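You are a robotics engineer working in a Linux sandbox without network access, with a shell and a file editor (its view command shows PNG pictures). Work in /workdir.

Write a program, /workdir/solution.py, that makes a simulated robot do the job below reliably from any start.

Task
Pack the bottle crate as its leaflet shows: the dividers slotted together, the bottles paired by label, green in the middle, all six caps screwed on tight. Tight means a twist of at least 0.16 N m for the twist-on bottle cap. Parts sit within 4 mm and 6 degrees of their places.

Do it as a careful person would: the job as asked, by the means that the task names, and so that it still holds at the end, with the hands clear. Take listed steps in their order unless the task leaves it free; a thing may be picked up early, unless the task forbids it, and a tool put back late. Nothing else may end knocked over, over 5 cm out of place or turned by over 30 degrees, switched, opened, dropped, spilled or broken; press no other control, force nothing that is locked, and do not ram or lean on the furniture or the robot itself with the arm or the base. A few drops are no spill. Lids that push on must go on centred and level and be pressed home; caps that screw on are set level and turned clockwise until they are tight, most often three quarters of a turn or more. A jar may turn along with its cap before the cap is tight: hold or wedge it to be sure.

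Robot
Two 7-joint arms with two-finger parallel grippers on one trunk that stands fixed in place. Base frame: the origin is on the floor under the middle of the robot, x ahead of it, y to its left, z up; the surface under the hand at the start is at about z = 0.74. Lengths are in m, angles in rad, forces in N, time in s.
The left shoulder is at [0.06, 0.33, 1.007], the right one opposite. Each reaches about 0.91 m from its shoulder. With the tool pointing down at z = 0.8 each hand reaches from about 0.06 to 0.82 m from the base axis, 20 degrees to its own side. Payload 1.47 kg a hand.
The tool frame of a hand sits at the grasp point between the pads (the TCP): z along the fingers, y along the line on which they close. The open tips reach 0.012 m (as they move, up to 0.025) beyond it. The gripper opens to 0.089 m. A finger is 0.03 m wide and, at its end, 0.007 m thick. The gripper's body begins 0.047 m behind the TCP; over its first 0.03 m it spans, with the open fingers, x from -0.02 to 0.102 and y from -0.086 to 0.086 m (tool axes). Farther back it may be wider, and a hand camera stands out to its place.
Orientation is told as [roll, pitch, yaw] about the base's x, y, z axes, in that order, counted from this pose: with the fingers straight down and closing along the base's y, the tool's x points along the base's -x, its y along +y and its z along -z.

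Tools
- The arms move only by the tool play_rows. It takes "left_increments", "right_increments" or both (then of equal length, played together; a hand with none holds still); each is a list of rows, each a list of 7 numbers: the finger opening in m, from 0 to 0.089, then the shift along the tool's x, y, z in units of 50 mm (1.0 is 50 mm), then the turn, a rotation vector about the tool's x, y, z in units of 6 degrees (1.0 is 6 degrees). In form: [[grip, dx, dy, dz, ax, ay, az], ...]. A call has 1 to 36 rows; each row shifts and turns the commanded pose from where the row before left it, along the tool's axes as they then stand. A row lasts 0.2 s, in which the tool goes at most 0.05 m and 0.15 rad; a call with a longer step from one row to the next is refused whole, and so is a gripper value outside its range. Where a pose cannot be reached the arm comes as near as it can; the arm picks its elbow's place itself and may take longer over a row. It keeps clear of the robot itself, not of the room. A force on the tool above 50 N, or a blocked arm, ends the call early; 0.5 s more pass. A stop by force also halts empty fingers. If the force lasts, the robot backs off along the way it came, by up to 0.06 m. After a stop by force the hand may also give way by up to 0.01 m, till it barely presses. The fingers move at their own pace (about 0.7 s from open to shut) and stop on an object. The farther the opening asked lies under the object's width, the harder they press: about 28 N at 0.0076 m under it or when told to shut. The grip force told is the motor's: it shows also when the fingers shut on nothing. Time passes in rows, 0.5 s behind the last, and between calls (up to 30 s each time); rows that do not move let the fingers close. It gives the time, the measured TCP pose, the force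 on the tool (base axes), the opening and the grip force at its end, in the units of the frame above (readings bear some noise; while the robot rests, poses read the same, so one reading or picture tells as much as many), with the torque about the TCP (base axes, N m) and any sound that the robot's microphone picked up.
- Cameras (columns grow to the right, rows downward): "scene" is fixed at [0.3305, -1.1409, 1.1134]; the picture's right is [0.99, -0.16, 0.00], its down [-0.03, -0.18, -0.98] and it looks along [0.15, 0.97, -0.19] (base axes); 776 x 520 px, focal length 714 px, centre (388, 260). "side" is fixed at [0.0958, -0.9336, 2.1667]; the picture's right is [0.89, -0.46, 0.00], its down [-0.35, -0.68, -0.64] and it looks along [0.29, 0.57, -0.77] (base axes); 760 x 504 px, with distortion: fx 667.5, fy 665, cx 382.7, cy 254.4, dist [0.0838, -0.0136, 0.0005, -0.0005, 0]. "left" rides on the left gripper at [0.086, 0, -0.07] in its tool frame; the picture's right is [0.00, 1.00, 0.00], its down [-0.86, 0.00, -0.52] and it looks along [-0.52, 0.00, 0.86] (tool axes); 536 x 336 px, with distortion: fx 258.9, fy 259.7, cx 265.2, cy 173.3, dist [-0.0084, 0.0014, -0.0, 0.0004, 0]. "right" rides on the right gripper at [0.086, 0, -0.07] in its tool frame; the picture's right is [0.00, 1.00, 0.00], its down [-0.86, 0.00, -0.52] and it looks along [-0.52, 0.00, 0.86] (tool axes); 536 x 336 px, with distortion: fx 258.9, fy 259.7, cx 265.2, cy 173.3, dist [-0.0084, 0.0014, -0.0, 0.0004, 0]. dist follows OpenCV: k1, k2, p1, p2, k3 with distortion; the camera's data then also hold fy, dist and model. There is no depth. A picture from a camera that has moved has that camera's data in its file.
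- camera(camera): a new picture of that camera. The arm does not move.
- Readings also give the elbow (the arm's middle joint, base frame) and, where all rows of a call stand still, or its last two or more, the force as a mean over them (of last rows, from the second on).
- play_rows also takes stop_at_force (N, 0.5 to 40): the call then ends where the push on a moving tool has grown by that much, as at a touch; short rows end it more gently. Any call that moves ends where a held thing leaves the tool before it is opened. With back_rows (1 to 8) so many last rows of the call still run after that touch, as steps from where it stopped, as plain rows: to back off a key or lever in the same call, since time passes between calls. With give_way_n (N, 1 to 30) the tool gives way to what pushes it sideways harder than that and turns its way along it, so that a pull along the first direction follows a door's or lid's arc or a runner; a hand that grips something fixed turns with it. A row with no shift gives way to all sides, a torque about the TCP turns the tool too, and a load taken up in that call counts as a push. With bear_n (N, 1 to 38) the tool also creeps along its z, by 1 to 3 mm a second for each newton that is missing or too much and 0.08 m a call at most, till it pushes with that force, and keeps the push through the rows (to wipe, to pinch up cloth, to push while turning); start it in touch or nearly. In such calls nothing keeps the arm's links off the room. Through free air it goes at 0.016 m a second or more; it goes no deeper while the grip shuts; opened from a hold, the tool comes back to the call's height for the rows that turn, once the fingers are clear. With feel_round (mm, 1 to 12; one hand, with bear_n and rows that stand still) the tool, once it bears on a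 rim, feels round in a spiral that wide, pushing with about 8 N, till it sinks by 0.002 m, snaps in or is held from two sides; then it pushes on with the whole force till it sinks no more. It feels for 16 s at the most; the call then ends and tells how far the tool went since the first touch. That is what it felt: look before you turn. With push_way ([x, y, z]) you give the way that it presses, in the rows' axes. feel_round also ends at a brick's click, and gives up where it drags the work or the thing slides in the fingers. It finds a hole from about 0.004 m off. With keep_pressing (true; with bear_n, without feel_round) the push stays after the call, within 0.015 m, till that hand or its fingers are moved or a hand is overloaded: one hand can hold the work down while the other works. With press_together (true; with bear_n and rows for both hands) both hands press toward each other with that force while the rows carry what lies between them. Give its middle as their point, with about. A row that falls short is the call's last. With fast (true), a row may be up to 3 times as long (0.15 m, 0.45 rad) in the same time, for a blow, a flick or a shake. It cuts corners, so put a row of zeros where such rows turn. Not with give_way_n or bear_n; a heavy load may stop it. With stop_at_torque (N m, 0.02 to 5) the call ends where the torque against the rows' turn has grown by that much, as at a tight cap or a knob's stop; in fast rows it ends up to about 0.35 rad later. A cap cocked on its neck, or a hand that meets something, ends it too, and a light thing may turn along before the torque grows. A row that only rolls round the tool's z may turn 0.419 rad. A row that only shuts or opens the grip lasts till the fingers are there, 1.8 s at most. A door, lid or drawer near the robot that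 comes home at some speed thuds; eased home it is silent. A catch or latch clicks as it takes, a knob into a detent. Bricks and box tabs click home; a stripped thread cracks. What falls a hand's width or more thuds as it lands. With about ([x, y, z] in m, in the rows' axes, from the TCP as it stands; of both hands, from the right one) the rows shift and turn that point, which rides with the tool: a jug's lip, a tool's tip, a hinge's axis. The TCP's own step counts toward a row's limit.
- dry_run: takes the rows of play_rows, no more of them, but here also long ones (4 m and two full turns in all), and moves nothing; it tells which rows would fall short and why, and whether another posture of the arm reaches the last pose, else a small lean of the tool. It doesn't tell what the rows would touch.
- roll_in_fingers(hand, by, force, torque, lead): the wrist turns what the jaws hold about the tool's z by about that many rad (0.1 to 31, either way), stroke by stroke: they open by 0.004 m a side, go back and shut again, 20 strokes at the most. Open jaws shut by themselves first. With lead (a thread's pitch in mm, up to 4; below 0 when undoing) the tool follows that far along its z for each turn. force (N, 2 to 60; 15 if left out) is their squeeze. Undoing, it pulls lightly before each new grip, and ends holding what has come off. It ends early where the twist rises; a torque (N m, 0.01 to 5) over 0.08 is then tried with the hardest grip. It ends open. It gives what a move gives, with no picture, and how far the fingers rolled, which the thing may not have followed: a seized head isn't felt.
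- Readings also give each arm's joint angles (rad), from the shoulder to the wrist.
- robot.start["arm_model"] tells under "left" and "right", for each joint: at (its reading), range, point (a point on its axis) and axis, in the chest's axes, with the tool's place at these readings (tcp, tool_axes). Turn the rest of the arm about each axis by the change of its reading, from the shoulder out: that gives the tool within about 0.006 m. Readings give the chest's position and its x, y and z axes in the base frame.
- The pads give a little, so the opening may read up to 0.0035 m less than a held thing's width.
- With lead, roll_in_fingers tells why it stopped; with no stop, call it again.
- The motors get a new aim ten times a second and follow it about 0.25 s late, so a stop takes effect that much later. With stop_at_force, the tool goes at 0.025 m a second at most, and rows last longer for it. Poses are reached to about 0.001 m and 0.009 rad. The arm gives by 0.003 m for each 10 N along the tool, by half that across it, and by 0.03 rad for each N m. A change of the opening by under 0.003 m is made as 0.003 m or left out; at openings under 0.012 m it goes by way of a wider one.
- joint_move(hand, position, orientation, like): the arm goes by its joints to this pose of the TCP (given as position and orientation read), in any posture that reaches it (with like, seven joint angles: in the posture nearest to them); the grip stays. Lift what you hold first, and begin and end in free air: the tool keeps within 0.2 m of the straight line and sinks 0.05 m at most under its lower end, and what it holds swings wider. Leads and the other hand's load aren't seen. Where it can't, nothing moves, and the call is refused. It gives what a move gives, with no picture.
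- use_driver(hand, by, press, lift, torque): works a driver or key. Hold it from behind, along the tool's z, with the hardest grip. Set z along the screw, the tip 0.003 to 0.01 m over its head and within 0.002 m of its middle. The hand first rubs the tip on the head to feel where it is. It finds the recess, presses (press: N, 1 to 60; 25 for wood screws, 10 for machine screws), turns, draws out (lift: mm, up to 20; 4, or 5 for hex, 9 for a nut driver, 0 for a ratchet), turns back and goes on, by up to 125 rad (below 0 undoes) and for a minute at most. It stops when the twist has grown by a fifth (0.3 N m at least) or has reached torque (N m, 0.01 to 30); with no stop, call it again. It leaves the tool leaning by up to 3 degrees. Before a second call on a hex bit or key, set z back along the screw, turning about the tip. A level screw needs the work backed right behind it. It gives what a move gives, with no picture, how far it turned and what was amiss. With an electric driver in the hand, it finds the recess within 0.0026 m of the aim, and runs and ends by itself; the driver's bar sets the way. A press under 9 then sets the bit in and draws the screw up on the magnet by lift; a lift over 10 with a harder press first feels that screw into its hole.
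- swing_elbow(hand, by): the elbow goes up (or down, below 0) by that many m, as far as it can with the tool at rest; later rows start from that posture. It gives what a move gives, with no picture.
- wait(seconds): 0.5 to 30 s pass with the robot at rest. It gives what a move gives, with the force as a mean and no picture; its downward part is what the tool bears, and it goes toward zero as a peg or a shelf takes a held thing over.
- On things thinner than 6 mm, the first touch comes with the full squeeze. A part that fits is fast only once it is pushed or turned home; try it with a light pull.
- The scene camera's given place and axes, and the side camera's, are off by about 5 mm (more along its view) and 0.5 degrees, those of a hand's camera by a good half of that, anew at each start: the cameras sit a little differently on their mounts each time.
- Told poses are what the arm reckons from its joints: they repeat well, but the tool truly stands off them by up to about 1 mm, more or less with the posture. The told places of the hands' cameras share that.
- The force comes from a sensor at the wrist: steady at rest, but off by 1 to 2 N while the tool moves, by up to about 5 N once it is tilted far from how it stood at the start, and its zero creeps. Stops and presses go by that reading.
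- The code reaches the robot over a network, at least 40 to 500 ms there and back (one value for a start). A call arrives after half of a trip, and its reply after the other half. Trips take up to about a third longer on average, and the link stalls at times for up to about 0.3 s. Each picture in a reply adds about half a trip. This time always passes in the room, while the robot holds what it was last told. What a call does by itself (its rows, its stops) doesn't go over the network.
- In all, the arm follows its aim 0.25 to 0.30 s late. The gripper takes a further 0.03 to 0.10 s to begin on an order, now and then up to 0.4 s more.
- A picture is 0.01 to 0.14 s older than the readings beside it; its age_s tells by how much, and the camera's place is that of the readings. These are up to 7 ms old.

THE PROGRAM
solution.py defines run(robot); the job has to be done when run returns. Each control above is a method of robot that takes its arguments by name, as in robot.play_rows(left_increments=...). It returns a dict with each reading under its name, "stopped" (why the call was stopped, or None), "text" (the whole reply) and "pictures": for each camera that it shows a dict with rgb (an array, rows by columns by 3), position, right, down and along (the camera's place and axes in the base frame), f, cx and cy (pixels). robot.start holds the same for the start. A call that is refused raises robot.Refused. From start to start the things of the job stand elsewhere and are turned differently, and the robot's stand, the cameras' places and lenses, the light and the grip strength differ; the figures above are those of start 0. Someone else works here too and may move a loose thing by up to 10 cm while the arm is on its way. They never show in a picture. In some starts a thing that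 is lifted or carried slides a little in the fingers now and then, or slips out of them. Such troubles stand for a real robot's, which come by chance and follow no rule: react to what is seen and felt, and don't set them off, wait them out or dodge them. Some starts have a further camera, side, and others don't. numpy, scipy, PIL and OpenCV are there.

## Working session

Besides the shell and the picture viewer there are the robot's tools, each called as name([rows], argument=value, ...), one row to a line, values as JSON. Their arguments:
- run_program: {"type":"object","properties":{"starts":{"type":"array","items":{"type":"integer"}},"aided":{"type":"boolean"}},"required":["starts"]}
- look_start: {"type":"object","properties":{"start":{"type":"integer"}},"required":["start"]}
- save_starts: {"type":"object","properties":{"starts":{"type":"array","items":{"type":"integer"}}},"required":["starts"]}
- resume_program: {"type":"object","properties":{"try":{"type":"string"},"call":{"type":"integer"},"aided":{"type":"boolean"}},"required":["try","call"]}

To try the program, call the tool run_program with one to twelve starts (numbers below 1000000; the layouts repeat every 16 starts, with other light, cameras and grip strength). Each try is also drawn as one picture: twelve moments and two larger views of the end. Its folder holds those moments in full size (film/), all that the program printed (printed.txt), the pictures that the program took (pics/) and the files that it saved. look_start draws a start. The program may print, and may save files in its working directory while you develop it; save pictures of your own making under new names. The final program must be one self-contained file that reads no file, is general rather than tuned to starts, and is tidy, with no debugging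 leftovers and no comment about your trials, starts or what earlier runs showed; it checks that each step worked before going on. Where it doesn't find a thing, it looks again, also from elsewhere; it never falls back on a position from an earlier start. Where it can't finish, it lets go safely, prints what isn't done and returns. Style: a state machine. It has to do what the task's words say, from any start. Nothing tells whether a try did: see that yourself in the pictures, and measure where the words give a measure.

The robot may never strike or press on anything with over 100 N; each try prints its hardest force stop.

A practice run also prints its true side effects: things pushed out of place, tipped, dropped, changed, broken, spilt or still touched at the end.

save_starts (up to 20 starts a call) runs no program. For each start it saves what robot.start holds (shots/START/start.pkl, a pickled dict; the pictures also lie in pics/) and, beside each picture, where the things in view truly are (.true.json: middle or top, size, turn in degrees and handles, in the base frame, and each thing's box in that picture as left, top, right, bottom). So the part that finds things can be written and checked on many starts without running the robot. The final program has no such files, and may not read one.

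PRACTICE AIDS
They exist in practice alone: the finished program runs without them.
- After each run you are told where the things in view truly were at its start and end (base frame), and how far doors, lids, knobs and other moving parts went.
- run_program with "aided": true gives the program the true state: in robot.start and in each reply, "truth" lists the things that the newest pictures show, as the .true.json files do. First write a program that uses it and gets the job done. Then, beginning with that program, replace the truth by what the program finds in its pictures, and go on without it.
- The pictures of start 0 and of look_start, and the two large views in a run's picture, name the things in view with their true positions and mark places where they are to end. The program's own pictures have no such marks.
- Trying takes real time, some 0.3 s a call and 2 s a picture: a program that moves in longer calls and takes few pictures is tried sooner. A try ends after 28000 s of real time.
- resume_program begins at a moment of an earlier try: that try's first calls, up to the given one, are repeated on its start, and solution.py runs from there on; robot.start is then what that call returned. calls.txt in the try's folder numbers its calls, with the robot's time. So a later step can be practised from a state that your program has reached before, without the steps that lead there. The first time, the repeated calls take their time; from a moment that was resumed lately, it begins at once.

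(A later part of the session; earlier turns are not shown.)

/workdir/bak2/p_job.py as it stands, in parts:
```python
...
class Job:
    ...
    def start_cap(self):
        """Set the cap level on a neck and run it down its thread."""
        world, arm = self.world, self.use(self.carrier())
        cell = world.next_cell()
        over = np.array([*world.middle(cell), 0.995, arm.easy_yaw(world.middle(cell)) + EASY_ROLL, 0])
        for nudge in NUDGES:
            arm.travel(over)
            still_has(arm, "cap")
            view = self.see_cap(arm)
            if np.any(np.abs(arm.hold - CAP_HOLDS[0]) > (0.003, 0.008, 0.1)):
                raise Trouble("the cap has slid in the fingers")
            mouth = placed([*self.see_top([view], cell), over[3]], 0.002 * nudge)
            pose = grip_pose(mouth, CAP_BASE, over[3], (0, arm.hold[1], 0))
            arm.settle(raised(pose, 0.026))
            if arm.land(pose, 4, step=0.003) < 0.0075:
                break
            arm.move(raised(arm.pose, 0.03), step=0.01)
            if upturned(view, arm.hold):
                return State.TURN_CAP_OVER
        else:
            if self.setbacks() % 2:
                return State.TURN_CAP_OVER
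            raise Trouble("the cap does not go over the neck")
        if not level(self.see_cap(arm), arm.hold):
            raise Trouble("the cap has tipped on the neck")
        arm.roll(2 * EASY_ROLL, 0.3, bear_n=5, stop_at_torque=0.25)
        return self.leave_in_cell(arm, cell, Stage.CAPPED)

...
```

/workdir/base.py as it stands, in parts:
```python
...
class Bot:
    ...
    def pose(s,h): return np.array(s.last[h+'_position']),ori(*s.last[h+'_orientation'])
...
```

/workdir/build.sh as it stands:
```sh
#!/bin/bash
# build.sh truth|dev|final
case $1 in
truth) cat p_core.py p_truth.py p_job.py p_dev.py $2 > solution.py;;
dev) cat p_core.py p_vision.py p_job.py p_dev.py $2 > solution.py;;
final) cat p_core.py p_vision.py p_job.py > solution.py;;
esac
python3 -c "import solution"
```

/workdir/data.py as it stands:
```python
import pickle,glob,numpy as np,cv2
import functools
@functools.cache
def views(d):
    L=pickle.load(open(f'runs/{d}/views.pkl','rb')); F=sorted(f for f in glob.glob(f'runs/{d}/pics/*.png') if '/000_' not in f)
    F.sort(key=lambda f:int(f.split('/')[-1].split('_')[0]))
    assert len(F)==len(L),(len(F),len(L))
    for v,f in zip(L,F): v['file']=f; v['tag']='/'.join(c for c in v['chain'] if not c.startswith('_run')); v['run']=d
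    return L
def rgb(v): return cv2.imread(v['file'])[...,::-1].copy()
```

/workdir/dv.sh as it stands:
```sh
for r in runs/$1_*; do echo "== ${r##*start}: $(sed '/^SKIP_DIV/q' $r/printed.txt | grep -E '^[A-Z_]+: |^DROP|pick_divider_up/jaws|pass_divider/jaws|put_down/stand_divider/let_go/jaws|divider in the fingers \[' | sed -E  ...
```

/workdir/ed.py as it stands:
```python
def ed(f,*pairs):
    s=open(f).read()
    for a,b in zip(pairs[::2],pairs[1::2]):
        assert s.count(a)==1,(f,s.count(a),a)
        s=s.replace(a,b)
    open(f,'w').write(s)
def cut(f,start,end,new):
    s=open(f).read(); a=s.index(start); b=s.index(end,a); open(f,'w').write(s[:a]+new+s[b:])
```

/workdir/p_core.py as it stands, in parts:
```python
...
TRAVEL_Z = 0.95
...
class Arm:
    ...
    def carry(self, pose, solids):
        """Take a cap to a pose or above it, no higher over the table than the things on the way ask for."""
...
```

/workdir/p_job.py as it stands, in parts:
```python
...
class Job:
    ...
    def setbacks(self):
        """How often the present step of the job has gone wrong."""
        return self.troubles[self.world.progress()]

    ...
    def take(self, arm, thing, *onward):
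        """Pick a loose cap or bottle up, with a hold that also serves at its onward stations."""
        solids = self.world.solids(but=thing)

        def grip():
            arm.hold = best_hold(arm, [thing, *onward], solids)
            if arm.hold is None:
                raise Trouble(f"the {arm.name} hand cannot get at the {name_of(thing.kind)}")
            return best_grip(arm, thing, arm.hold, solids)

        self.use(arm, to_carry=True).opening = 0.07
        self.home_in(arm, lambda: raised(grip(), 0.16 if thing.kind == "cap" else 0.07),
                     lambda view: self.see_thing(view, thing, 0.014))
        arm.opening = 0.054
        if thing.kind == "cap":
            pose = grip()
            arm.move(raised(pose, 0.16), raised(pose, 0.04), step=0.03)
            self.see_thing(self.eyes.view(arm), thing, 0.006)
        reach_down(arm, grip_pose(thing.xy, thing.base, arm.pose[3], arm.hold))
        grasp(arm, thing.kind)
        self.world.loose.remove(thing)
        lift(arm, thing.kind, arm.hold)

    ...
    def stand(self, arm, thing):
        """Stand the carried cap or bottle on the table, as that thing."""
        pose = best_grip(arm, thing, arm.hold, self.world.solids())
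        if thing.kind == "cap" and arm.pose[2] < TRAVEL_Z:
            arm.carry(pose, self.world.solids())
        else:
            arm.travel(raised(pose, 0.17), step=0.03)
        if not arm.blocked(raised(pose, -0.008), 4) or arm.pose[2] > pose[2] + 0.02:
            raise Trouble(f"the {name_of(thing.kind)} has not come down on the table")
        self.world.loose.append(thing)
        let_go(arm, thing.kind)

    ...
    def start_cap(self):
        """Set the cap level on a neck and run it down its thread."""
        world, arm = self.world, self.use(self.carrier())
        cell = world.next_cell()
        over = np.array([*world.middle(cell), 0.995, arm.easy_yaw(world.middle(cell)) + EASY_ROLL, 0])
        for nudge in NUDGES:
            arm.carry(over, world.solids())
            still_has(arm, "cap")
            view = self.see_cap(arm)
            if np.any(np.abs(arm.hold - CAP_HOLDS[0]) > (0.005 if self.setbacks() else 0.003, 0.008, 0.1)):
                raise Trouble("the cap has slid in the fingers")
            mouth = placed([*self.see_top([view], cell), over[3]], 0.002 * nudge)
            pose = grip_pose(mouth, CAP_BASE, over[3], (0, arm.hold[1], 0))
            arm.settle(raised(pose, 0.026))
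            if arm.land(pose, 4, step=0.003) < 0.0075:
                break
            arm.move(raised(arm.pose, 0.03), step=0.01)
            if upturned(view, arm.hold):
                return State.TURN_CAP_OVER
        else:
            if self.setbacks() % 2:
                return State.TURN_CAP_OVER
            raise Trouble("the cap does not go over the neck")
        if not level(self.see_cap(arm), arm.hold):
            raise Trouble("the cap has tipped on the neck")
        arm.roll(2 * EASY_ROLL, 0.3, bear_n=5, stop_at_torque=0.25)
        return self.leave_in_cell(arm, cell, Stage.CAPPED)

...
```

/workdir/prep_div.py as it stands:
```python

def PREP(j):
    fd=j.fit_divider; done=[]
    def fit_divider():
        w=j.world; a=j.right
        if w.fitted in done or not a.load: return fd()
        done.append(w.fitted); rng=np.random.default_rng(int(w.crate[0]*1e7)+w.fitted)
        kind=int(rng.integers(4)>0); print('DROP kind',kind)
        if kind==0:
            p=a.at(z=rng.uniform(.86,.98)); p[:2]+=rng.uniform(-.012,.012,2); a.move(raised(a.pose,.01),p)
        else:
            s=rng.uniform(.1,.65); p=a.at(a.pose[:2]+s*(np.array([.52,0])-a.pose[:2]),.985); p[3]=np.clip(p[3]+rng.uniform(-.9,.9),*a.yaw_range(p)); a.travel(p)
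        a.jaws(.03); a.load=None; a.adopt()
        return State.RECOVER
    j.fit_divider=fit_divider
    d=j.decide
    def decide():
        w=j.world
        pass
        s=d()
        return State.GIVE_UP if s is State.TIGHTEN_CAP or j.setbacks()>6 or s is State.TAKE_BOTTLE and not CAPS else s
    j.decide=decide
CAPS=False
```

```bash
cd /workdir; export OMP_NUM_THREADS=1; cat > e4.py <<'E'
from ed import *
ed('p_job.py','> (0.003, 0.008, 0.1)):','> (0.005 if self.setbacks() else 0.003, 0.008, 0.1)):',
'''        if thing.kind == "cap":
            arm.carry(''','''        if thing.kind == "cap" and arm.pose[2] < TRAVEL_Z:
            arm.carry(''')
ed('prep_div.py','kind=int(rng.integers(2))','kind=int(rng.integers(4)>0)','rng.uniform(.05,.55)','rng.uniform(.1,.65)','j.setbacks()>5','j.setbacks()>6')
E
python e4.py; ./build.sh dev prep_div.py
```

```text
(no output)
```

run_program(starts=[4014,0,6,12,9,3,11,5], aided=true)

```text
start 4014: the program ran to its end; ended at 610 s after 289 calls; force stops 0; side effects: none; picture: runs/033_start4014/film.png
truly, at the start (base frame, m): bottle crate middle [0.515, 0.071, 0.777], turned -86.0 degrees; long divider middle [0.719, -0.21, 0.779], turned -62.0 degrees; short divider middle [0.644, -0.249, 0.779], turned -62.0 degrees; short divider middle [0.682, -0.229, 0.779], turned -62.0 degrees; ripe mango bottle middle [0.666, 0.167, 0.814], turned 179.0 degrees; ripe mango bottle middle [0.455, 0.42, 0.814], turned -12.0 degrees; green mango bottle middle [0.425, 0.285, 0.814], turned 111.0 degrees; green mango bottle middle [0.546, 0.385, 0.814], turned -114.0 degrees; mango milk bottle middle [0.631, 0.271, 0.814], turned 161.0 degrees; mango milk bottle middle [0.365, 0.135, 0.814],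 turned -97.0 degrees; twist-on bottle cap middle [0.369, -0.083, 0.748], turned 46.0 degrees; twist-on bottle cap middle [0.392, -0.159, 0.748], turned 176.0 degrees; twist-on bottle cap middle [0.359, -0.291, 0.748], turned 59.0 degrees; twist-on bottle cap middle [0.36, -0.012, 0.748], turned -118.0 degrees; twist-on bottle cap middle [0.52, -0.198, 0.748], turned -105.0 degrees; twist-on bottle cap middle [0.502, -0.322, 0.748], turned 100.0 degrees
truly, at the end (base frame, m): bottle crate middle [0.516, 0.076, 0.777], turned 0.0 degrees; long divider middle [0.516, 0.076, 0.779], turned 0.0 degrees; short divider middle [0.485, 0.077, 0.779], turned 90.0 degrees; short divider middle [0.547, 0.076, 0.779], turned 90.0 degrees; ripe mango bottle middle [0.666, 0.167, 0.814], turned 179.0 degrees; ripe mango bottle middle [0.455, 0.42, 0.814], turned -12.0 degrees; green mango bottle middle [0.425, 0.285, 0.814], turned 111.0 degrees; green mango bottle middle [0.546, 0.385, 0.814], turned -114.0 degrees; mango milk bottle middle [0.631, 0.271, 0.814], turned 161.0 degrees; mango milk bottle middle [0.365, 0.135, 0.814], turned -97.0 degrees; twist-on bottle cap middle [0.369, -0.083, 0.748], turned 46.0 degrees; twist-on bottle cap middle [0.392, -0.159, 0.748], turned 176.0 degrees; twist-on bottle cap middle [0.359, -0.291, 0.748], turned 59.0 degrees; twist-on bottle cap middle [0.36, -0.012, 0.748], turned -118.0 degrees; twist-on bottle cap middle [0.52, -0.198, 0.748], turned -105.0 degrees; twist-on bottle cap middle [0.502, -0.322, 0.748], turned 100.0 degrees
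ing R [0.5504, -0.4204, 1.0803] [0, 0, -135] F [-0.1, -0.1, 0.3] T [0.01, -0.02, 0.0] w 0.0161 0.1 q [-0.3, 0.1, 0.1, 1.6, -0.0, 1.4, -1.0] 
Not done: 0 dividers to fit, 6 bottles to place, 6 caps to screw tight, and the last check.
                                                                                                                                                                                                                                                                                                                                                                                                                                                                                                                                                                                                                                                                                                                                                                                                                                                                                                                                                                                                                                                                                                                                                                                                                                                                                                                                                                                                                                                                                                                                                                                                                                                                                                                                                                                                                                                                                                                                                                                                                                                                                                                                                                                                                                                       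                                 troubles {0: 1, 1: 1, 2: 1} calls 289 pics 56 clock 609.8 real 680

start 0: the program ran to its end; ended at 545 s after 228 calls; force stops 0; side effects: none; picture: runs/033_start0/film.png
truly, at the start (base frame, m): bottle crate middle [0.623, 0.091, 0.777], turned 93.0 degrees; long divider middle [0.755, -0.171, 0.779], turned -81.0 degrees; short divider middle [0.672, -0.184, 0.779], turned -81.0 degrees; short divider middle [0.713, -0.178, 0.779], turned -81.0 degrees; ripe mango bottle middle [0.75, 0.09, 0.814], turned -105.0 degrees; ripe mango bottle middle [0.591, 0.428, 0.814], turned 36.0 degrees; green mango bottle middle [0.497, 0.335, 0.814], turned -92.0 degrees; green mango bottle middle [0.854, 0.414, 0.814], turned 40.0 degrees; mango milk bottle middle [0.752, 0.371, 0.814], turned -166.0 degrees; mango milk bottle middle [0.625, 0.276, 0.814], turned -166.0 degrees; twist-on bottle cap middle [0.496, 0.071, 0.748], turned 113.0 degrees; twist-on bottle cap middle [0.459, -0.063, 0.748], turned 179.0 degrees; twist-on bottle cap middle [0.448, -0.202, 0.748], turned -39.0 degrees; twist-on bottle cap middle [0.559, -0.098, 0.748], turned -159.0 degrees; twist-on bottle cap middle [0.598, -0.165, 0.748], turned -94.0 degrees; twist-on bottle cap middle [0.566, -0.244, 0.748], turned -127.0 degrees
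truly, at the end (base frame, m): bottle crate middle [0.549, 0.046, 0.777], turned 162.0 degrees; long divider middle [0.783, -0.046, 0.746], turned -76.0 degrees; short divider middle [0.665, -0.084, 0.779], turned -75.0 degrees; short divider middle [0.706, -0.073, 0.779], turned -75.0 degrees; ripe mango bottle middle [0.75, 0.09, 0.814], turned -105.0 degrees; ripe mango bottle middle [0.591, 0.428, 0.814], turned 36.0 degrees; green mango bottle middle [0.497, 0.335, 0.814], turned -92.0 degrees; green mango bottle middle [0.854, 0.414, 0.814], turned 40.0 degrees; mango milk bottle middle [0.752, 0.371, 0.814], turned -166.0 degrees; mango milk bottle middle [0.625, 0.276, 0.814], turned -166.0 degrees; twist-on bottle cap middle [0.487, -0.134, 0.748], turned 12.0 degrees; twist-on bottle cap middle [0.459, -0.063, 0.748], turned 179.0 degrees; twist-on bottle cap middle [0.448, -0.202, 0.748], turned -39.0 degrees; twist-on bottle cap middle [0.559, -0.098, 0.748], turned -159.0 degrees; twist-on bottle cap middle [0.598, -0.165, 0.748], turned -94.0 degrees; twist-on bottle cap middle [0.566, -0.244, 0.748], turned -127.0 degrees
hands/park/swing R [0.5504, -0.4199, 1.0804] [0, 0, -135] F [0.3, 0.4, -0.1] T [-0.06, 0.06, 0.0] w 0.0888 0.2 q [-0.3, 0.1, 0.1, 1.6, -0.0, 1.4, -1.0] 
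Not done: 3 dividers to fit, 6 bottles to place, 6 caps to screw tight, and the last check.
                                                                                                                                                                                                                                                                                                                                                                                                                                                                                                                                                                                                                                                                                                                                                                                                                                                                                                                                                                                                                                                                                                                                                                                                                                                                                                                                                                                                                                                                                                                                                                                                                                                                                                                                                                                                                                                                                                                                                                                                                                                                                                                                                                                                                                                                                        troubles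 {0: 8} calls 228 pics 60 clock 545.0 real 545

start 6: the program ran to its end; ended at 972 s after 444 calls; force stops 0; side effects: bc short1 on the floor; picture: runs/033_start6/film.png
truly, at the start (base frame, m): bottle crate middle [0.607, 0.037, 0.777], turned -75.0 degrees; long divider middle [0.693, -0.258, 0.779], turned -91.0 degrees; short divider middle [0.609, -0.256, 0.779], turned -91.0 degrees; short divider middle [0.651, -0.257, 0.779], turned -91.0 degrees; ripe mango bottle middle [0.631, 0.221, 0.814], turned -158.0 degrees; ripe mango bottle middle [0.557, 0.409, 0.814], turned -25.0 degrees; green mango bottle middle [0.435, 0.313, 0.814], turned -25.0 degrees; green mango bottle middle [0.757, 0.338, 0.814], turned -23.0 degrees; mango milk bottle middle [0.586, 0.316, 0.814], turned -47.0 degrees; mango milk bottle middle [0.501, 0.223, 0.814], turned 133.0 degrees; twist-on bottle cap middle [0.414, 0.084, 0.748], turned -149.0 degrees; twist-on bottle cap middle [0.412, -0.163, 0.748], turned 48.0 degrees; twist-on bottle cap middle [0.438, -0.295, 0.748], turned -108.0 degrees; twist-on bottle cap middle [0.63, -0.125, 0.748], turned -118.0 degrees; twist-on bottle cap middle [0.549, -0.12, 0.748], turned -88.0 degrees; twist-on bottle cap middle [0.516, -0.195, 0.748], turned -9.0 degrees
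truly, at the end (base frame, m): bottle crate middle [0.563, 0.016, 0.777], turned 0.0 degrees; long divider middle [0.563, 0.017, 0.779], turned -180.0 degrees; short divider middle [0.559, -0.521, 0.001], turned -107.0 degrees; short divider middle [0.594, 0.017, 0.779], turned -90.0 degrees; ripe mango bottle middle [0.631, 0.221, 0.814], turned -158.0 degrees; ripe mango bottle middle [0.557, 0.409, 0.814], turned -25.0 degrees; green mango bottle middle [0.435, 0.313, 0.814], turned -25.0 degrees; green mango bottle middle [0.757, 0.338, 0.814], turned -23.0 degrees; mango milk bottle middle [0.586, 0.316, 0.814], turned -47.0 degrees; mango milk bottle middle [0.501, 0.223, 0.814], turned 133.0 degrees; twist-on bottle cap middle [0.423, 0.165, 0.748], turned -117.0 degrees; twist-on bottle cap middle [0.412, -0.163, 0.748], turned 48.0 degrees; twist-on bottle cap middle [0.438, -0.295, 0.748], turned -108.0 degrees; twist-on bottle cap middle [0.63, -0.125, 0.748], turned -118.0 degrees; twist-on bottle cap middle [0.548, -0.12, 0.748], turned -88.0 degrees; twist-on bottle cap middle [0.516, -0.195, 0.748], turned -9.0 degrees
ing R [0.5502, -0.4192, 1.0801] [0, 0, -135] F [1.5, 0.7, -1.0] T [-0.11, 0.24, 0.0] w 0.0885 0.1 q [-0.2, 0.1, 0.1, 1.6, -0.0, 1.4, -1.0] 
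Not done: 1 dividers to fit, 6 bottles to place, 6 caps to screw tight, and the last check.
                                                                                                                                                                                                                                                                                                                                                                                                                                                                                                                                                                                                                                                                                                                                                                                                                                                                                                                                                                                                                                                                                                                                                                                                                                                                                                                                                                                                                                                                                                                                                                                                                                                                                                                                                                                                                                                                                                                                                                                                                                                                                                                                                                                                                                                                                        troubles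 {0: 1, 1: 1, 2: 7} calls 444 pics 100 clock 971.4 real 943

start 12: the program ran to its end; ended at 407 s after 187 calls; force stops 0; side effects: none; picture: runs/033_start12/film.png
truly, at the start (base frame, m): bottle crate middle [0.612, -0.054, 0.777], turned 165.0 degrees; long divider middle [0.757, -0.302, 0.779], turned -78.0 degrees; short divider middle [0.675, -0.32, 0.779], turned -78.0 degrees; short divider middle [0.716, -0.311, 0.779], turned -78.0 degrees; ripe mango bottle middle [0.784, 0.137, 0.814], turned 120.0 degrees; ripe mango bottle middle [0.557, 0.345, 0.814], turned -6.0 degrees; green mango bottle middle [0.517, 0.195, 0.814], turned 3.0 degrees; green mango bottle middle [0.649, 0.288, 0.814], turned -10.0 degrees; mango milk bottle middle [0.789, 0.236, 0.814], turned -127.0 degrees; mango milk bottle middle [0.633, 0.12, 0.814], turned -47.0 degrees; twist-on bottle cap middle [0.525, -0.185, 0.748], turned -90.0 degrees; twist-on bottle cap middle [0.501, -0.252, 0.748], turned -9.0 degrees; twist-on bottle cap middle [0.504, -0.35, 0.748], turned 61.0 degrees; twist-on bottle cap middle [0.601, -0.184, 0.748], turned -87.0 degrees; twist-on bottle cap middle [0.608, -0.248, 0.748], turned -91.0 degrees; twist-on bottle cap middle [0.57, -0.34, 0.748], turned -11.0 degrees
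truly, at the end (base frame, m): bottle crate middle [0.57, -0.001, 0.777], turned -180.0 degrees; long divider middle [0.793, -0.129, 0.741], turned -75.0 degrees; short divider middle [0.675, -0.32, 0.779], turned -78.0 degrees; short divider middle [0.717, -0.311, 0.779], turned -78.0 degrees; ripe mango bottle middle [0.784, 0.137, 0.814], turned 120.0 degrees; ripe mango bottle middle [0.557, 0.345, 0.814], turned -6.0 degrees; green mango bottle middle [0.517, 0.195, 0.814], turned 3.0 degrees; green mango bottle middle [0.649, 0.288, 0.814], turned -10.0 degrees; mango milk bottle middle [0.789, 0.236, 0.814], turned -127.0 degrees; mango milk bottle middle [0.633, 0.12, 0.814], turned -47.0 degrees; twist-on bottle cap middle [0.525, -0.185, 0.748], turned -90.0 degrees; twist-on bottle cap middle [0.501, -0.252, 0.748], turned -9.0 degrees; twist-on bottle cap middle [0.504, -0.35, 0.748], turned 61.0 degrees; twist-on bottle cap middle [0.601, -0.184, 0.748], turned -87.0 degrees; twist-on bottle cap middle [0.608, -0.248, 0.748], turned -91.0 degrees; twist-on bottle cap middle [0.57, -0.34, 0.748], turned -11.0 degrees
ar_hands/park/swing R [0.55, -0.4202, 1.0797] [0, 0, -135] F [-0.8, 0.0, 0.0] T [0.0, -0.12, 0.0] w 0.0887 0.0 q [-0.3, 0.1, 0.1, 1.6, -0.0, 1.4, -1.0] 
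Not done: 3 dividers to fit, 6 bottles to place, 6 caps to screw tight, and the last check.
                                                                                                                                                                                                                                                                                                                                                                                                                                                                                                                                                                                                                                                                                                                                                                                                                                                                                                                                                                                                                                                                                                                                                                                                                                                                                                                                                                                                                                                                                                                                                                                                                                                                                                                                                                                                                                                                                                                                                                                                                                                                                                                                                                                                                                                                                        troubles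 {0: 7} calls 187 pics 54 clock 407.2 real 411

start 9: the program ran to its end; ended at 985 s after 459 calls; force stops 0; side effects: bc short1 is still touched; picture: runs/033_start9/film.png
truly, at the start (base frame, m): bottle crate middle [0.604, 0.13, 0.777], turned 53.0 degrees; long divider middle [0.714, -0.149, 0.779], turned -107.0 degrees; short divider middle [0.633, -0.125, 0.779], turned -107.0 degrees; short divider middle [0.673, -0.137, 0.779], turned -107.0 degrees; ripe mango bottle middle [0.685, 0.301, 0.814], turned 173.0 degrees; ripe mango bottle middle [0.588, 0.463, 0.814], turned -70.0 degrees; green mango bottle middle [0.48, 0.398, 0.814], turned -2.0 degrees; green mango bottle middle [0.72, 0.498, 0.814], turned 134.0 degrees; mango milk bottle middle [0.774, 0.416, 0.814], turned 87.0 degrees; mango milk bottle middle [0.596, 0.316, 0.814], turned -17.0 degrees; twist-on bottle cap middle [0.401, 0.154, 0.748], turned -14.0 degrees; twist-on bottle cap middle [0.402, -0.122, 0.748], turned -76.0 degrees; twist-on bottle cap middle [0.442, -0.206, 0.748], turned -83.0 degrees; twist-on bottle cap middle [0.55, -0.075, 0.748], turned -91.0 degrees; twist-on bottle cap middle [0.4, -0.043, 0.748], turned -179.0 degrees; twist-on bottle cap middle [0.485, -0.072, 0.748], turned -124.0 degrees
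truly, at the end (base frame, m): bottle crate middle [0.5, 0.082, 0.777], turned -2.0 degrees; long divider middle [0.501, 0.081, 0.779], turned 178.0 degrees; short divider middle [0.561, -0.409, 1.028], turned -135.0 degrees; short divider middle [0.673, -0.169, 0.779], turned -176.0 degrees; ripe mango bottle middle [0.685, 0.301, 0.814], turned 173.0 degrees; ripe mango bottle middle [0.588, 0.463, 0.814], turned -70.0 degrees; green mango bottle middle [0.48, 0.398, 0.814], turned -2.0 degrees; green mango bottle middle [0.72, 0.498, 0.814], turned 134.0 degrees; mango milk bottle middle [0.774, 0.416, 0.814], turned 87.0 degrees; mango milk bottle middle [0.596, 0.316, 0.814], turned -17.0 degrees; twist-on bottle cap middle [0.507, -0.157, 0.748], turned -14.0 degrees; twist-on bottle cap middle [0.402, -0.122, 0.748], turned -76.0 degrees; twist-on bottle cap middle [0.442, -0.206, 0.748], turned -83.0 degrees; twist-on bottle cap middle [0.55, -0.075, 0.748], turned -91.0 degrees; twist-on bottle cap middle [0.4, -0.043, 0.748], turned -179.0 degrees; twist-on bottle cap middle [0.485, -0.072, 0.748], turned -124.0 degrees
wing R [0.5497, -0.4198, 1.0805] [0, 0, -135] F [-0.6, -0.2, 1.2] T [0.02, -0.03, -0.03] w 0.0028 23.1 q [-0.3, 0.1, 0.1, 1.6, -0.0, 1.4, -1.0] 
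Not done: 2 dividers to fit, 6 bottles to place, 6 caps to screw tight, and the last check.
                                                                                                                                                                                                                                                                                                                                                                                                                                                                                                                                                                                                                                                                                                                                                                                                                                                                                                                                                                                                                                                                                                                                                                                                                                                                                                                                                                                                                                                                                                                                                                                                                                                                                                                                                                                                                                                                                                                                                                                                                                                                                                                                                                                                                                                                                        troubles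 {0: 4, 1: 10} calls 459 pics 99 clock 984.6 real 1003

start 3: the program ran to its end; ended at 782 s after 318 calls; force stops 0; side effects: none; picture: runs/033_start3/film.png
truly, at the start (base frame, m): bottle crate middle [0.644, 0.041, 0.777], turned -90.0 degrees; long divider middle [0.76, -0.207, 0.779], turned -89.0 degrees; short divider middle [0.676, -0.208, 0.779], turned -89.0 degrees; short divider middle [0.718, -0.207, 0.779], turned -89.0 degrees; ripe mango bottle middle [0.744, 0.216, 0.814], turned 110.0 degrees; ripe mango bottle middle [0.473, 0.275, 0.814], turned 150.0 degrees; green mango bottle middle [0.566, 0.324, 0.814], turned -46.0 degrees; green mango bottle middle [0.751, 0.406, 0.814], turned -44.0 degrees; mango milk bottle middle [0.635, 0.211, 0.814], turned 38.0 degrees; mango milk bottle middle [0.451, 0.095, 0.814], turned -179.0 degrees; twist-on bottle cap middle [0.479, -0.151, 0.748], turned -145.0 degrees; twist-on bottle cap middle [0.454, -0.233, 0.748], turned 71.0 degrees; twist-on bottle cap middle [0.453, -0.303, 0.748], turned -53.0 degrees; twist-on bottle cap middle [0.601, -0.121, 0.748], turned -142.0 degrees; twist-on bottle cap middle [0.6, -0.189, 0.748], turned -86.0 degrees; twist-on bottle cap middle [0.592, -0.266, 0.748], turned 106.0 degrees
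truly, at the end (base frame, m): bottle crate middle [0.56, 0.014, 0.777], turned 0.0 degrees; long divider middle [0.56, 0.015, 0.779], turned 180.0 degrees; short divider middle [0.671, -0.209, 0.779], turned -89.0 degrees; short divider middle [0.586, -0.297, 0.756], turned 84.0 degrees; ripe mango bottle middle [0.744, 0.216, 0.814], turned 110.0 degrees; ripe mango bottle middle [0.473, 0.275, 0.814], turned 150.0 degrees; green mango bottle middle [0.566, 0.324, 0.814], turned -46.0 degrees; green mango bottle middle [0.751, 0.406, 0.814], turned -44.0 degrees; mango milk bottle middle [0.635, 0.211, 0.814], turned 38.0 degrees; mango milk bottle middle [0.471, 0.177, 0.814], turned 174.0 degrees; twist-on bottle cap middle [0.479, -0.151, 0.748], turned -145.0 degrees; twist-on bottle cap middle [0.454, -0.233, 0.748], turned 71.0 degrees; twist-on bottle cap middle [0.453, -0.303, 0.748], turned -53.0 degrees; twist-on bottle cap middle [0.603, -0.112, 0.748], turned -146.0 degrees; twist-on bottle cap middle [0.571, -0.246, 0.748], turned -88.0 degrees; twist-on bottle cap middle [0.559, -0.323, 0.748], turned 104.0 degrees
rk/swing R [0.5491, -0.4195, 1.0807] [0, 0, -135] F [0.4, 0.2, -1.0] T [-0.03, 0.06, -0.02] w 0.0888 0.0 q [-0.4, 0.1, 0.2, 1.6, -0.0, 1.4, -1.0] 
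Not done: 2 dividers to fit, 6 bottles to place, 6 caps to screw tight, and the last check.
                                                                                                                                                                                                                                                                                                                                                                                                                                                                                                                                                                                                                                                                                                                                                                                                                                                                                                                                                                                                                                                                                                                                                                                                                                                                                                                                                                                                                                                                                                                                                                                                                                                                                                                                                                                                                                                                                                                                                                                                                                                                                                                                                                                                                                                                                        troubles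 {0: 1, 1: 7} calls 318 pics 76 clock 781.5 real 819

start 11: the program ran to its end; ended at 1100 s after 467 calls; force stops 0; side effects: none; picture: runs/033_start11/film.png
truly, at the start (base frame, m): bottle crate middle [0.636, 0.135, 0.777], turned 2.0 degrees; long divider middle [0.737, -0.147, 0.779], turned -98.0 degrees; short divider middle [0.653, -0.135, 0.779], turned -98.0 degrees; short divider middle [0.695, -0.141, 0.779], turned -98.0 degrees; ripe mango bottle middle [0.676, 0.271, 0.814], turned 175.0 degrees; ripe mango bottle middle [0.545, 0.497, 0.814], turned -47.0 degrees; green mango bottle middle [0.581, 0.41, 0.814], turned -9.0 degrees; green mango bottle middle [0.739, 0.49, 0.814], turned 175.0 degrees; mango milk bottle middle [0.688, 0.388, 0.814], turned 163.0 degrees; mango milk bottle middle [0.584, 0.267, 0.814], turned 93.0 degrees; twist-on bottle cap middle [0.471, 0.057, 0.748], turned -41.0 degrees; twist-on bottle cap middle [0.476, -0.131, 0.748], turned 154.0 degrees; twist-on bottle cap middle [0.451, -0.202, 0.748], turned -133.0 degrees; twist-on bottle cap middle [0.619, -0.028, 0.748], turned 164.0 degrees; twist-on bottle cap middle [0.551, 0.006, 0.748], turned -44.0 degrees; twist-on bottle cap middle [0.576, -0.204, 0.748], turned 26.0 degrees
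truly, at the end (base frame, m): bottle crate middle [0.539, 0.047, 0.777], turned 0.0 degrees; long divider middle [0.539, 0.047, 0.779], turned -180.0 degrees; short divider middle [0.655, -0.135, 0.779], turned -98.0 degrees; short divider middle [0.7, 0.18, 0.741], turned 13.0 degrees; ripe mango bottle middle [0.676, 0.271, 0.814], turned 175.0 degrees; ripe mango bottle middle [0.545, 0.497, 0.814], turned -47.0 degrees; green mango bottle middle [0.581, 0.41, 0.814], turned -9.0 degrees; green mango bottle middle [0.739, 0.49, 0.814], turned 175.0 degrees; mango milk bottle middle [0.688, 0.388, 0.814], turned 163.0 degrees; mango milk bottle middle [0.584, 0.267, 0.814], turned 93.0 degrees; twist-on bottle cap middle [0.512, -0.089, 0.748], turned 41.0 degrees; twist-on bottle cap middle [0.476, -0.131, 0.748], turned 154.0 degrees; twist-on bottle cap middle [0.451, -0.202, 0.748], turned -133.0 degrees; twist-on bottle cap middle [0.571, -0.117, 0.748], turned -98.0 degrees; twist-on bottle cap middle [0.511, -0.185, 0.748], turned 8.0 degrees; twist-on bottle cap middle [0.576, -0.204, 0.748], turned 26.0 degrees
rk/swing R [0.5501, -0.4199, 1.08] [0, 0, -135] F [0.5, 0.3, -0.2] T [-0.05, 0.08, 0.01] w 0.0888 0.1 q [-0.3, 0.1, 0.2, 1.6, -0.0, 1.4, -1.0] 
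Not done: 2 dividers to fit, 6 bottles to place, 6 caps to screw tight, and the last check.
                                                                                                                                                                                                                                                                                                                                                                                                                                                                                                                                                                                                                                                                                                                                                                                                                                                                                                                                                                                                                                                                                                                                                                                                                                                                                                                                                                                                                                                                                                                                                                                                                                                                                                                                                                                                                                                                                                                                                                                                                                                                                                                                                                                                                                                                                        troubles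 {0: 3, 1: 7} calls 467 pics 111 clock 1099.8 real 1009

start 5: the program ran to its end; ended at 1669 s after 744 calls; force stops 0; side effects: none; picture: runs/033_start5/film.png
truly, at the start (base frame, m): bottle crate middle [0.569, 0.004, 0.777], turned -96.0 degrees; long divider middle [0.697, -0.24, 0.779], turned -77.0 degrees; short divider middle [0.616, -0.26, 0.779], turned -77.0 degrees; short divider middle [0.657, -0.25, 0.779], turned -77.0 degrees; ripe mango bottle middle [0.674, 0.169, 0.814], turned 69.0 degrees; ripe mango bottle middle [0.502, 0.347, 0.814], turned -26.0 degrees; green mango bottle middle [0.42, 0.247, 0.814], turned 4.0 degrees; green mango bottle middle [0.854, 0.313, 0.814], turned -1.0 degrees; mango milk bottle middle [0.62, 0.285, 0.814], turned 166.0 degrees; mango milk bottle middle [0.43, 0.07, 0.814], turned 43.0 degrees; twist-on bottle cap middle [0.412, -0.144, 0.748], turned 52.0 degrees; twist-on bottle cap middle [0.414, -0.256, 0.748], turned -92.0 degrees; twist-on bottle cap middle [0.427, -0.344, 0.748], turned -77.0 degrees; twist-on bottle cap middle [0.527, -0.167, 0.748], turned -62.0 degrees; twist-on bottle cap middle [0.47, -0.246, 0.748], turned 93.0 degrees; twist-on bottle cap middle [0.527, -0.371, 0.748], turned -109.0 degrees
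truly, at the end (base frame, m): bottle crate middle [0.582, 0.021, 0.777], turned 167.0 degrees; long divider middle [0.582, 0.021, 0.779], turned -13.0 degrees; short divider middle [0.616, -0.259, 0.779], turned -77.0 degrees; short divider middle [0.537, 0.242, 0.771], turned -11.0 degrees; ripe mango bottle middle [0.674, 0.169, 0.814], turned 69.0 degrees; ripe mango bottle middle [0.502, 0.347, 0.814], turned -26.0 degrees; green mango bottle middle [0.42, 0.247, 0.814], turned 4.0 degrees; green mango bottle middle [0.854, 0.313, 0.814], turned -1.0 degrees; mango milk bottle middle [0.62, 0.285, 0.814], turned 166.0 degrees; mango milk bottle middle [0.43, 0.07, 0.814], turned 43.0 degrees; twist-on bottle cap middle [0.412, -0.144, 0.748], turned 52.0 degrees; twist-on bottle cap middle [0.414, -0.256, 0.748], turned -92.0 degrees; twist-on bottle cap middle [0.427, -0.344, 0.748], turned -77.0 degrees; twist-on bottle cap middle [0.527, -0.167, 0.748], turned -62.0 degrees; twist-on bottle cap middle [0.47, -0.246, 0.748], turned 93.0 degrees; twist-on bottle cap middle [0.527, -0.371, 0.748], turned -109.0 degrees
ark/swing L [0.5503, 0.4197, 1.0802] [0, 0, 135] F [0.3, 0.1, 0.0] T [-0.03, 0.06, 0.01] w 0.0159 0.0 q [-0.2, 0.1, 0.0, 1.6, -0.0, 1.4, -1.0] 
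Not done: 2 dividers to fit, 6 bottles to place, 6 caps to screw tight, and the last check.
                                                                                                                                                                                                                                                                                                                                                                                                                                                                                                                                                                                                                                                                                                                                                                                                                                                                                                                                                                                                                                                                                                                                                                                                                                                                                                                                                                                                                                                                                                                                                                                                                                                                                                                                                                                                                                                                                                                                                                                                                                                                                                                                                                                                                                                                                        troubles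 {0: 2, 1: 7} calls 744 pics 157 clock 1669.0 real 2168
```

```bash
cd /workdir; sed -i 's/pick_divider_up\/jaws|/pick_divider_up\/jaws|slide_divider [LR]|/; s/s\/PICK_DIVIDER_UP\/P\/;/s\/^([0-9]+) [0-9]+ slide_divider ([LR] [^]]*).*\/\\1 SLIDE \\2\/; s\/PICK_DIVIDER_UP\/P\/;/' dv.sh; bash dv.sh 033
```

```text
== 0: DROP kind 0|129 SLIDE R [0.779, -0.049, 0.774|139 SLIDE R [0.776, -0.038, 0.777|SLIDE_DIVIDER: stopped in row 3 (right hand): held thing|171 SLIDE R [0.794, -0.056, 0.775|SLIDE_DIVIDER: stopped in row 3 (right hand): held thing|203 SLIDE R [0.775, -0.042, 0.778|SLIDE_DIVIDER: stopped in row 3 (right hand): held thing|
== 11: SET_CRATE: cap is not seen|SET_CRATE: stopped in row 8 (right hand): held thing lef|DROP kind 0| in fingers [-0.011 0.045 -0.000] sup 0.85|DROP kind 1|277 up L 0.062|285 pass R 0.005|286 pass L 0.088|P: fingers closed to 0.000 m, which is no short divider|T: fingers closed to 0.000 m, which is no short divider|
== 12: DROP kind 1|98 SLIDE R [0.776, -0.145, 0.770|SLIDE_DIVIDER: stopped in row 3 (right hand): held thing|130 SLIDE R [0.783, -0.140, 0.770|SLIDE_DIVIDER: stopped in row 3 (right hand): held thing|162 SLIDE R [0.782, -0.129, 0.770|SLIDE_DIVIDER: stopped in row 3 (right hand): held thing|
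== 3: DROP kind 1|148 up R 0.062|157 pass L 0.003|158 pass R 0.088| in fingers [-0.037 0.064 -0.013] sup 0.68|DROP kind 1|229 SLIDE R [0.605, -0.195, 0.783|SLIDE_DIVIDER: stopped in row 4 (right hand): held thing|261 SLIDE R [0.529, -0.296, 0.783|SLIDE_DIVIDER: stopped in row 4 (right hand): held thing|293 SLIDE R [0.588, -0.299, 0.783|SLIDE_DIVIDER: stopped in row 3 (right hand): held thing|
== 4014: DROP kind 1|105 up L 0.002|106 up L 0.011| in fingers [0.001 0.076 0.015 ] sup 0.68|DROP kind 1|173 up L 0.061|180 pass R 0.003|181 pass L 0.088| in fingers [0.037 0.062 0.030] sup 0.68|DROP kind 1|254 up L 0.061|263 pass R 0.003|264 pass L 0.088| in fingers [-0.039 0.063 0.005] sup 0.74|
== 5: SET_CRATE: fingers closed to 0.000 m, which is no crate|DROP kind 0|131 up R 0.002|132 up R 0.011| in fingers [0.000 0.059 0.002] sup 0.68|DROP kind 1|198 up L 0.002|199 up L 0.011| in fingers [-0.000 0.062 -0.014] sup 0.67| in fingers [ 0.000 0.062 -0.009] sup 0.70| in fingers [ 0.000 0.061 -0.014] sup 0.66| in fingers [0.001 0.061 0.039] sup 0.68| in fingers [0.001 0.061 0.043] sup 0.70| in fingers [0.001 0.062 0.035] sup 0.69|F: divider does not go into its grooves| in fingers [0.000 0.061 0.034] sup 0.66| in fingers [0.000 0.061 0.042] sup 0.62| in fingers [0.001 0.062 0.040] sup 0.69| in fingers [0.002 0.061 0.116] sup 0.71| in fingers [0.002 0.061 0.109] sup 0.65| in fingers [0.002 0.062 0.117] sup 0.68|F: divider does not go into its grooves| in fingers [0.002 0.061 0.119] sup 0.72| in fingers [0.002 0.061 0.114] sup 0.70| in fingers [0.002 0.061 0.119] sup 0.69| in fingers [0.002 0.061 0.120] sup 0.69| in fingers [0.003 0.061 0.118] sup 0.63| in fingers [0.002 0.061 0.115] sup 0.64|F: divider does not go into its grooves| in fingers [0.003 0.061 0.133] sup 0.68| in fingers [0.003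 0.060 0.134] sup 0.64| in fingers [0.002 0.060 0.133] sup 0.66| in fingers [0.003 0.061 0.133] sup 0.70| in fingers [0.003 0.060 0.138 ] sup 0.67| in fingers [0.002 0.061 0.128] sup 0.65|F: divider does not go into its grooves| in fingers [0.003 0.060 0.144] sup 0.67| in fingers [0.003 0.060 0.132] sup 0.69| in fingers [0.002 0.060 0.134] sup 0.70| in fingers [0.002 0.061 0.133] sup 0.69| in fingers [0.003 0.061 0.143] sup 0.70| in fingers [0.002 0.060 0.128] sup 0.62|F: divider does not go into its grooves| in fingers [0.002 0.061 0.131] sup 0.62| in fingers [0.002 0.060 0.137] sup 0.69| in fingers [0.002 0.061 0.134] sup 0.69| in fingers [0.002 0.061 0.136] sup 0.67| in fingers [0.002 0.061 0.133] sup 0.69| in fingers [0.002 0.061 0.132] sup 0.66|F: divider does not go into its grooves|
== 6: DROP kind 0|122 up R 0.002|123 up R 0.012| in fingers [-0.000 0.063 -0.001] sup 0.76|DROP kind 1|189 up L 0.062|196 pass R 0.003|197 pass L 0.088| in fingers [-0.038 0.065 0.000] sup 0.67|DROP kind 1|T: fingers closed to 0.000 m, which is no short divider|P: fingers met|T: fingers closed to 0.000 m, which is no short divider|
== 9: DROP kind 0|124 up R 0.002|P: fingers did not get dropped divider|161 up R 0.005|P: fingers did not get dropped divider|198 up R 0.062|206 pass L 0.003|207 pass R 0.088| in fingers [ 0.039 0.063 -0.006] sup 0.79|DROP kind 1|T: fingers met|308 up R 0.007|P: fingers did not get dropped divider|349 up R 0.002|P: fingers did not get dropped divider|T: fingers met|411 SLIDE L [0.648, -0.109, 0.831|429 up R 0.003|430 up R 0.012| in fingers [-0.058 0.061 -0.018] sup 0.52|F: right hand fell short by 0.016 m and 0.01 rad|RECOVER: right hand fell short by 0.016 m and 0.01 rad|RECOVER: right hand fell short by 0.016 m and 0.02 rad|RECOVER: right hand fell short by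 0.016 m and 0.01 rad|
```

```bash
cd /workdir; S='s/ T \[[^]]*\]//; s/stopped in row ([0-9]+) \((right|left) hand\):/r\1/; s/ doubt [0-9.]+//; s/  +/ /g'; grep "held? short" runs/033_start5/printed.txt | head -1 | cut -c1-140; f=runs/033_start9/printed.txt; n=$(grep -n "^FIT_DIVIDER: the right hand fell" $f | head -1 | cut -d: -f1); sed -n "$((n-3)),$((n+2))p" $f | sed -E "$S" | cut -c1-330; grep "While clearing" $f; python - <<'E'
from data import *
last=None
for v in views('033_start6'):
    if v['world']['fitted']==2:
        s=[(np.round(t['centre'],2).tolist(),t['tilt']) for t in v['truth'] if t['name']=='short divider' and abs(t['centre'][1]-.017)>.02]
        if s and s!=last: print(v['n'],v['chain'][0],s); last=s
E
```

```text
209 PIC left fit_divider/fit_divider/stand_divider/home_in held? short divider [-2.2 -0.7 31.7] tilt 1
446 944 fit_divider/fit_divider/stand_divider/let_go/jaws R [0.5329, 0.148, 0.8404] [0, -1, -90] F [0.4, -0.4, 2.5] w 0.0155 0.0 q [0.6, 0.9, 0.3, 1.1, -0.3, 1.2, -0.6] 
447 945 fit_divider/fit_divider/stand_divider/let_go/move R [0.5322, 0.1482, 0.8792] [0, -1, -90] F [-0.3, -0.1, 0.8] w 0.016 0.1 q [0.6, 0.8, 0.3, 1.1, -0.3, 1.3, -0.7] 
448 948 fit_divider/fit_divider/divider_seated/travel/move R [0.5333, 0.0642, 0.87] [1, 1, -90] F [-4.7, -4.3, 25.1] w 0.0032 22.7 q [0.4, 0.6, 0.4, 1.5, -0.2, 1.0, -0.7] 
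FIT_DIVIDER: the right hand fell short by 0.016 m and 0.01 rad
449 952 recover/clear_hands/park/travel/move R [0.5495, -0.4216, 1.0655] [-1, 0, -90] F [-0.3, -0.3, 0.9] w 0.0028 22.8 q [-0.2, 0.1, 0.0, 1.7, -0.0, 1.4, -1.7] 
450 954 recover/clear_hands/park/swing R [0.5501, -0.4198, 1.0803] [0, 0, -135] F [-0.2, -0.2, 1.0] w 0.0028 23.6 q [-0.2, 0.1, 0.0, 1.6, 0.0, 1.4, -1.0] 
225 take_divider [([0.61, -0.26, 0.78], 4)]
243 survey [([0.56, -0.52, 0.0], 90)]
```

```bash
cd /workdir; S='s/ q \[[^]]*\]//; s/stopped in row ([0-9]+) \((right|left) hand\):/r\1/; s/ doubt [0-9.]+//; s/fit_divider\///g; s/stand_divider\///; s/  +/ /g'; f=runs/033_start5/printed.txt; n=$(grep -n "^209 PIC" $f | cut -d: -f1); sed -n "$n,$((n+95))p" $f | grep -E "held\?|FIT crate|land/move" | sed -E "$S" | cut -c1-150 | head -18; python - <<'E'
from data import *
v=[v for v in views('033_start5') if v['n']==209][0]
for t in v['truth']:
    if 'divider' in t['name'] or 'crate' in t['name']: print({k:(np.round(x,4).tolist() if k!='name' else x) for k,x in t.items() if k in('name','centre','yaw','turn','tilt')})
print(v['read']['left_orientation'])
E
```

```text
209 PIC left home_in held? short divider [-2.2 -0.7 31.7] tilt 1
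 FIT crate [ 0.5698 -0.0013 -0.1452] sup 0.95 bottle crate err [-1.2 -1.3]
213 458 land/move L [0.6007, -0.0075, 0.8347] [0, -1, 82] F [0.7, -0.5, 1.0] T [0.0, -0.07, 0.05] w 0.0029 19.9 r14 TOUCH
221 PIC left home_in held? short divider [-1.9 -0.2 31.9] tilt 1
 FIT crate [ 0.57 -0.001 -0.1459] sup 0.97 bottle crate err [-1. -1.]
225 486 land/move L [0.6015, -0.0053, 0.8347] [0, -1, 82] F [0.6, -0.2, 1.3] T [0.02, -0.03, 0.04] w 0.0029 19.5 r14 TOUCH
233 PIC left home_in held? short divider [-1.8 -0.7 31.6] tilt 1
 FIT crate [ 5.702e-01 2.000e-04 -1.470e-01] sup 0.95 bottle crate err [-0.8 -0.8]
238 514 land/move L [0.602, -0.0035, 0.8757] [0, -1, 82] F [0.2, -0.1, 0.1] T [0.01, 0.03, 0.04] w 0.0029 20.1 r5 TOUCH
246 PIC left home_in held? short divider [-2.2 -0.5 31.4] tilt 1
 FIT crate [ 5.703e-01 3.000e-04 -1.467e-01] sup 0.96 bottle crate err [-0.7 -0.7]
249 540 land/move L [0.6021, -0.0049, 0.8347] [-1, 2, 81] F [0.2, -0.3, 1.1] T [0.05, -0.06, 0.04] w 0.0029 20.1 r13 TOUCH
257 PIC left home_in held? short divider [-2.3 -0.8 32.3] tilt 1
 FIT crate [ 5.715e-01 -2.000e-04 -1.506e-01] sup 0.96 bottle crate err [-0.5 -1.2]
260 566 land/move L [0.6019, -0.0036, 0.8347] [0, 2, 81] F [0.7, -0.3, 1.1] T [0.03, -0.05, 0.05] w 0.0029 19.6 r14 TOUCH
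268 PIC left home_in held? short divider [-1.7 -0.2 32.1] tilt 1
 FIT crate [ 5.712e-01 4.000e-04 -1.561e-01] sup 0.97 long divider err [ 0.2 -1.6]
271 592 land/move L [0.6042, -0.0041, 0.8721] [0, 2, 81] F [-0.2, -0.2, 0.5] T [0.03, -0.05, 0.04] w 0.0029 20.3 r5 TOUCH
{'name': 'bottle crate', 'centre': [0.571, 0.0, 0.777], 'yaw': 172.0, 'tilt': 0}
{'name': 'long divider', 'centre': [0.571, 0.0, 0.779], 'yaw': -8.0, 'tilt': 0}
{'name': 'short divider', 'centre': [0.616, -0.259, 0.779], 'yaw': -77.0, 'tilt': 0}
{'name': 'short divider', 'centre': [0.598, -0.036, 0.937], 'yaw': -98.0, 'tilt': 1}
[-0.002, -0.016, 1.435]
```

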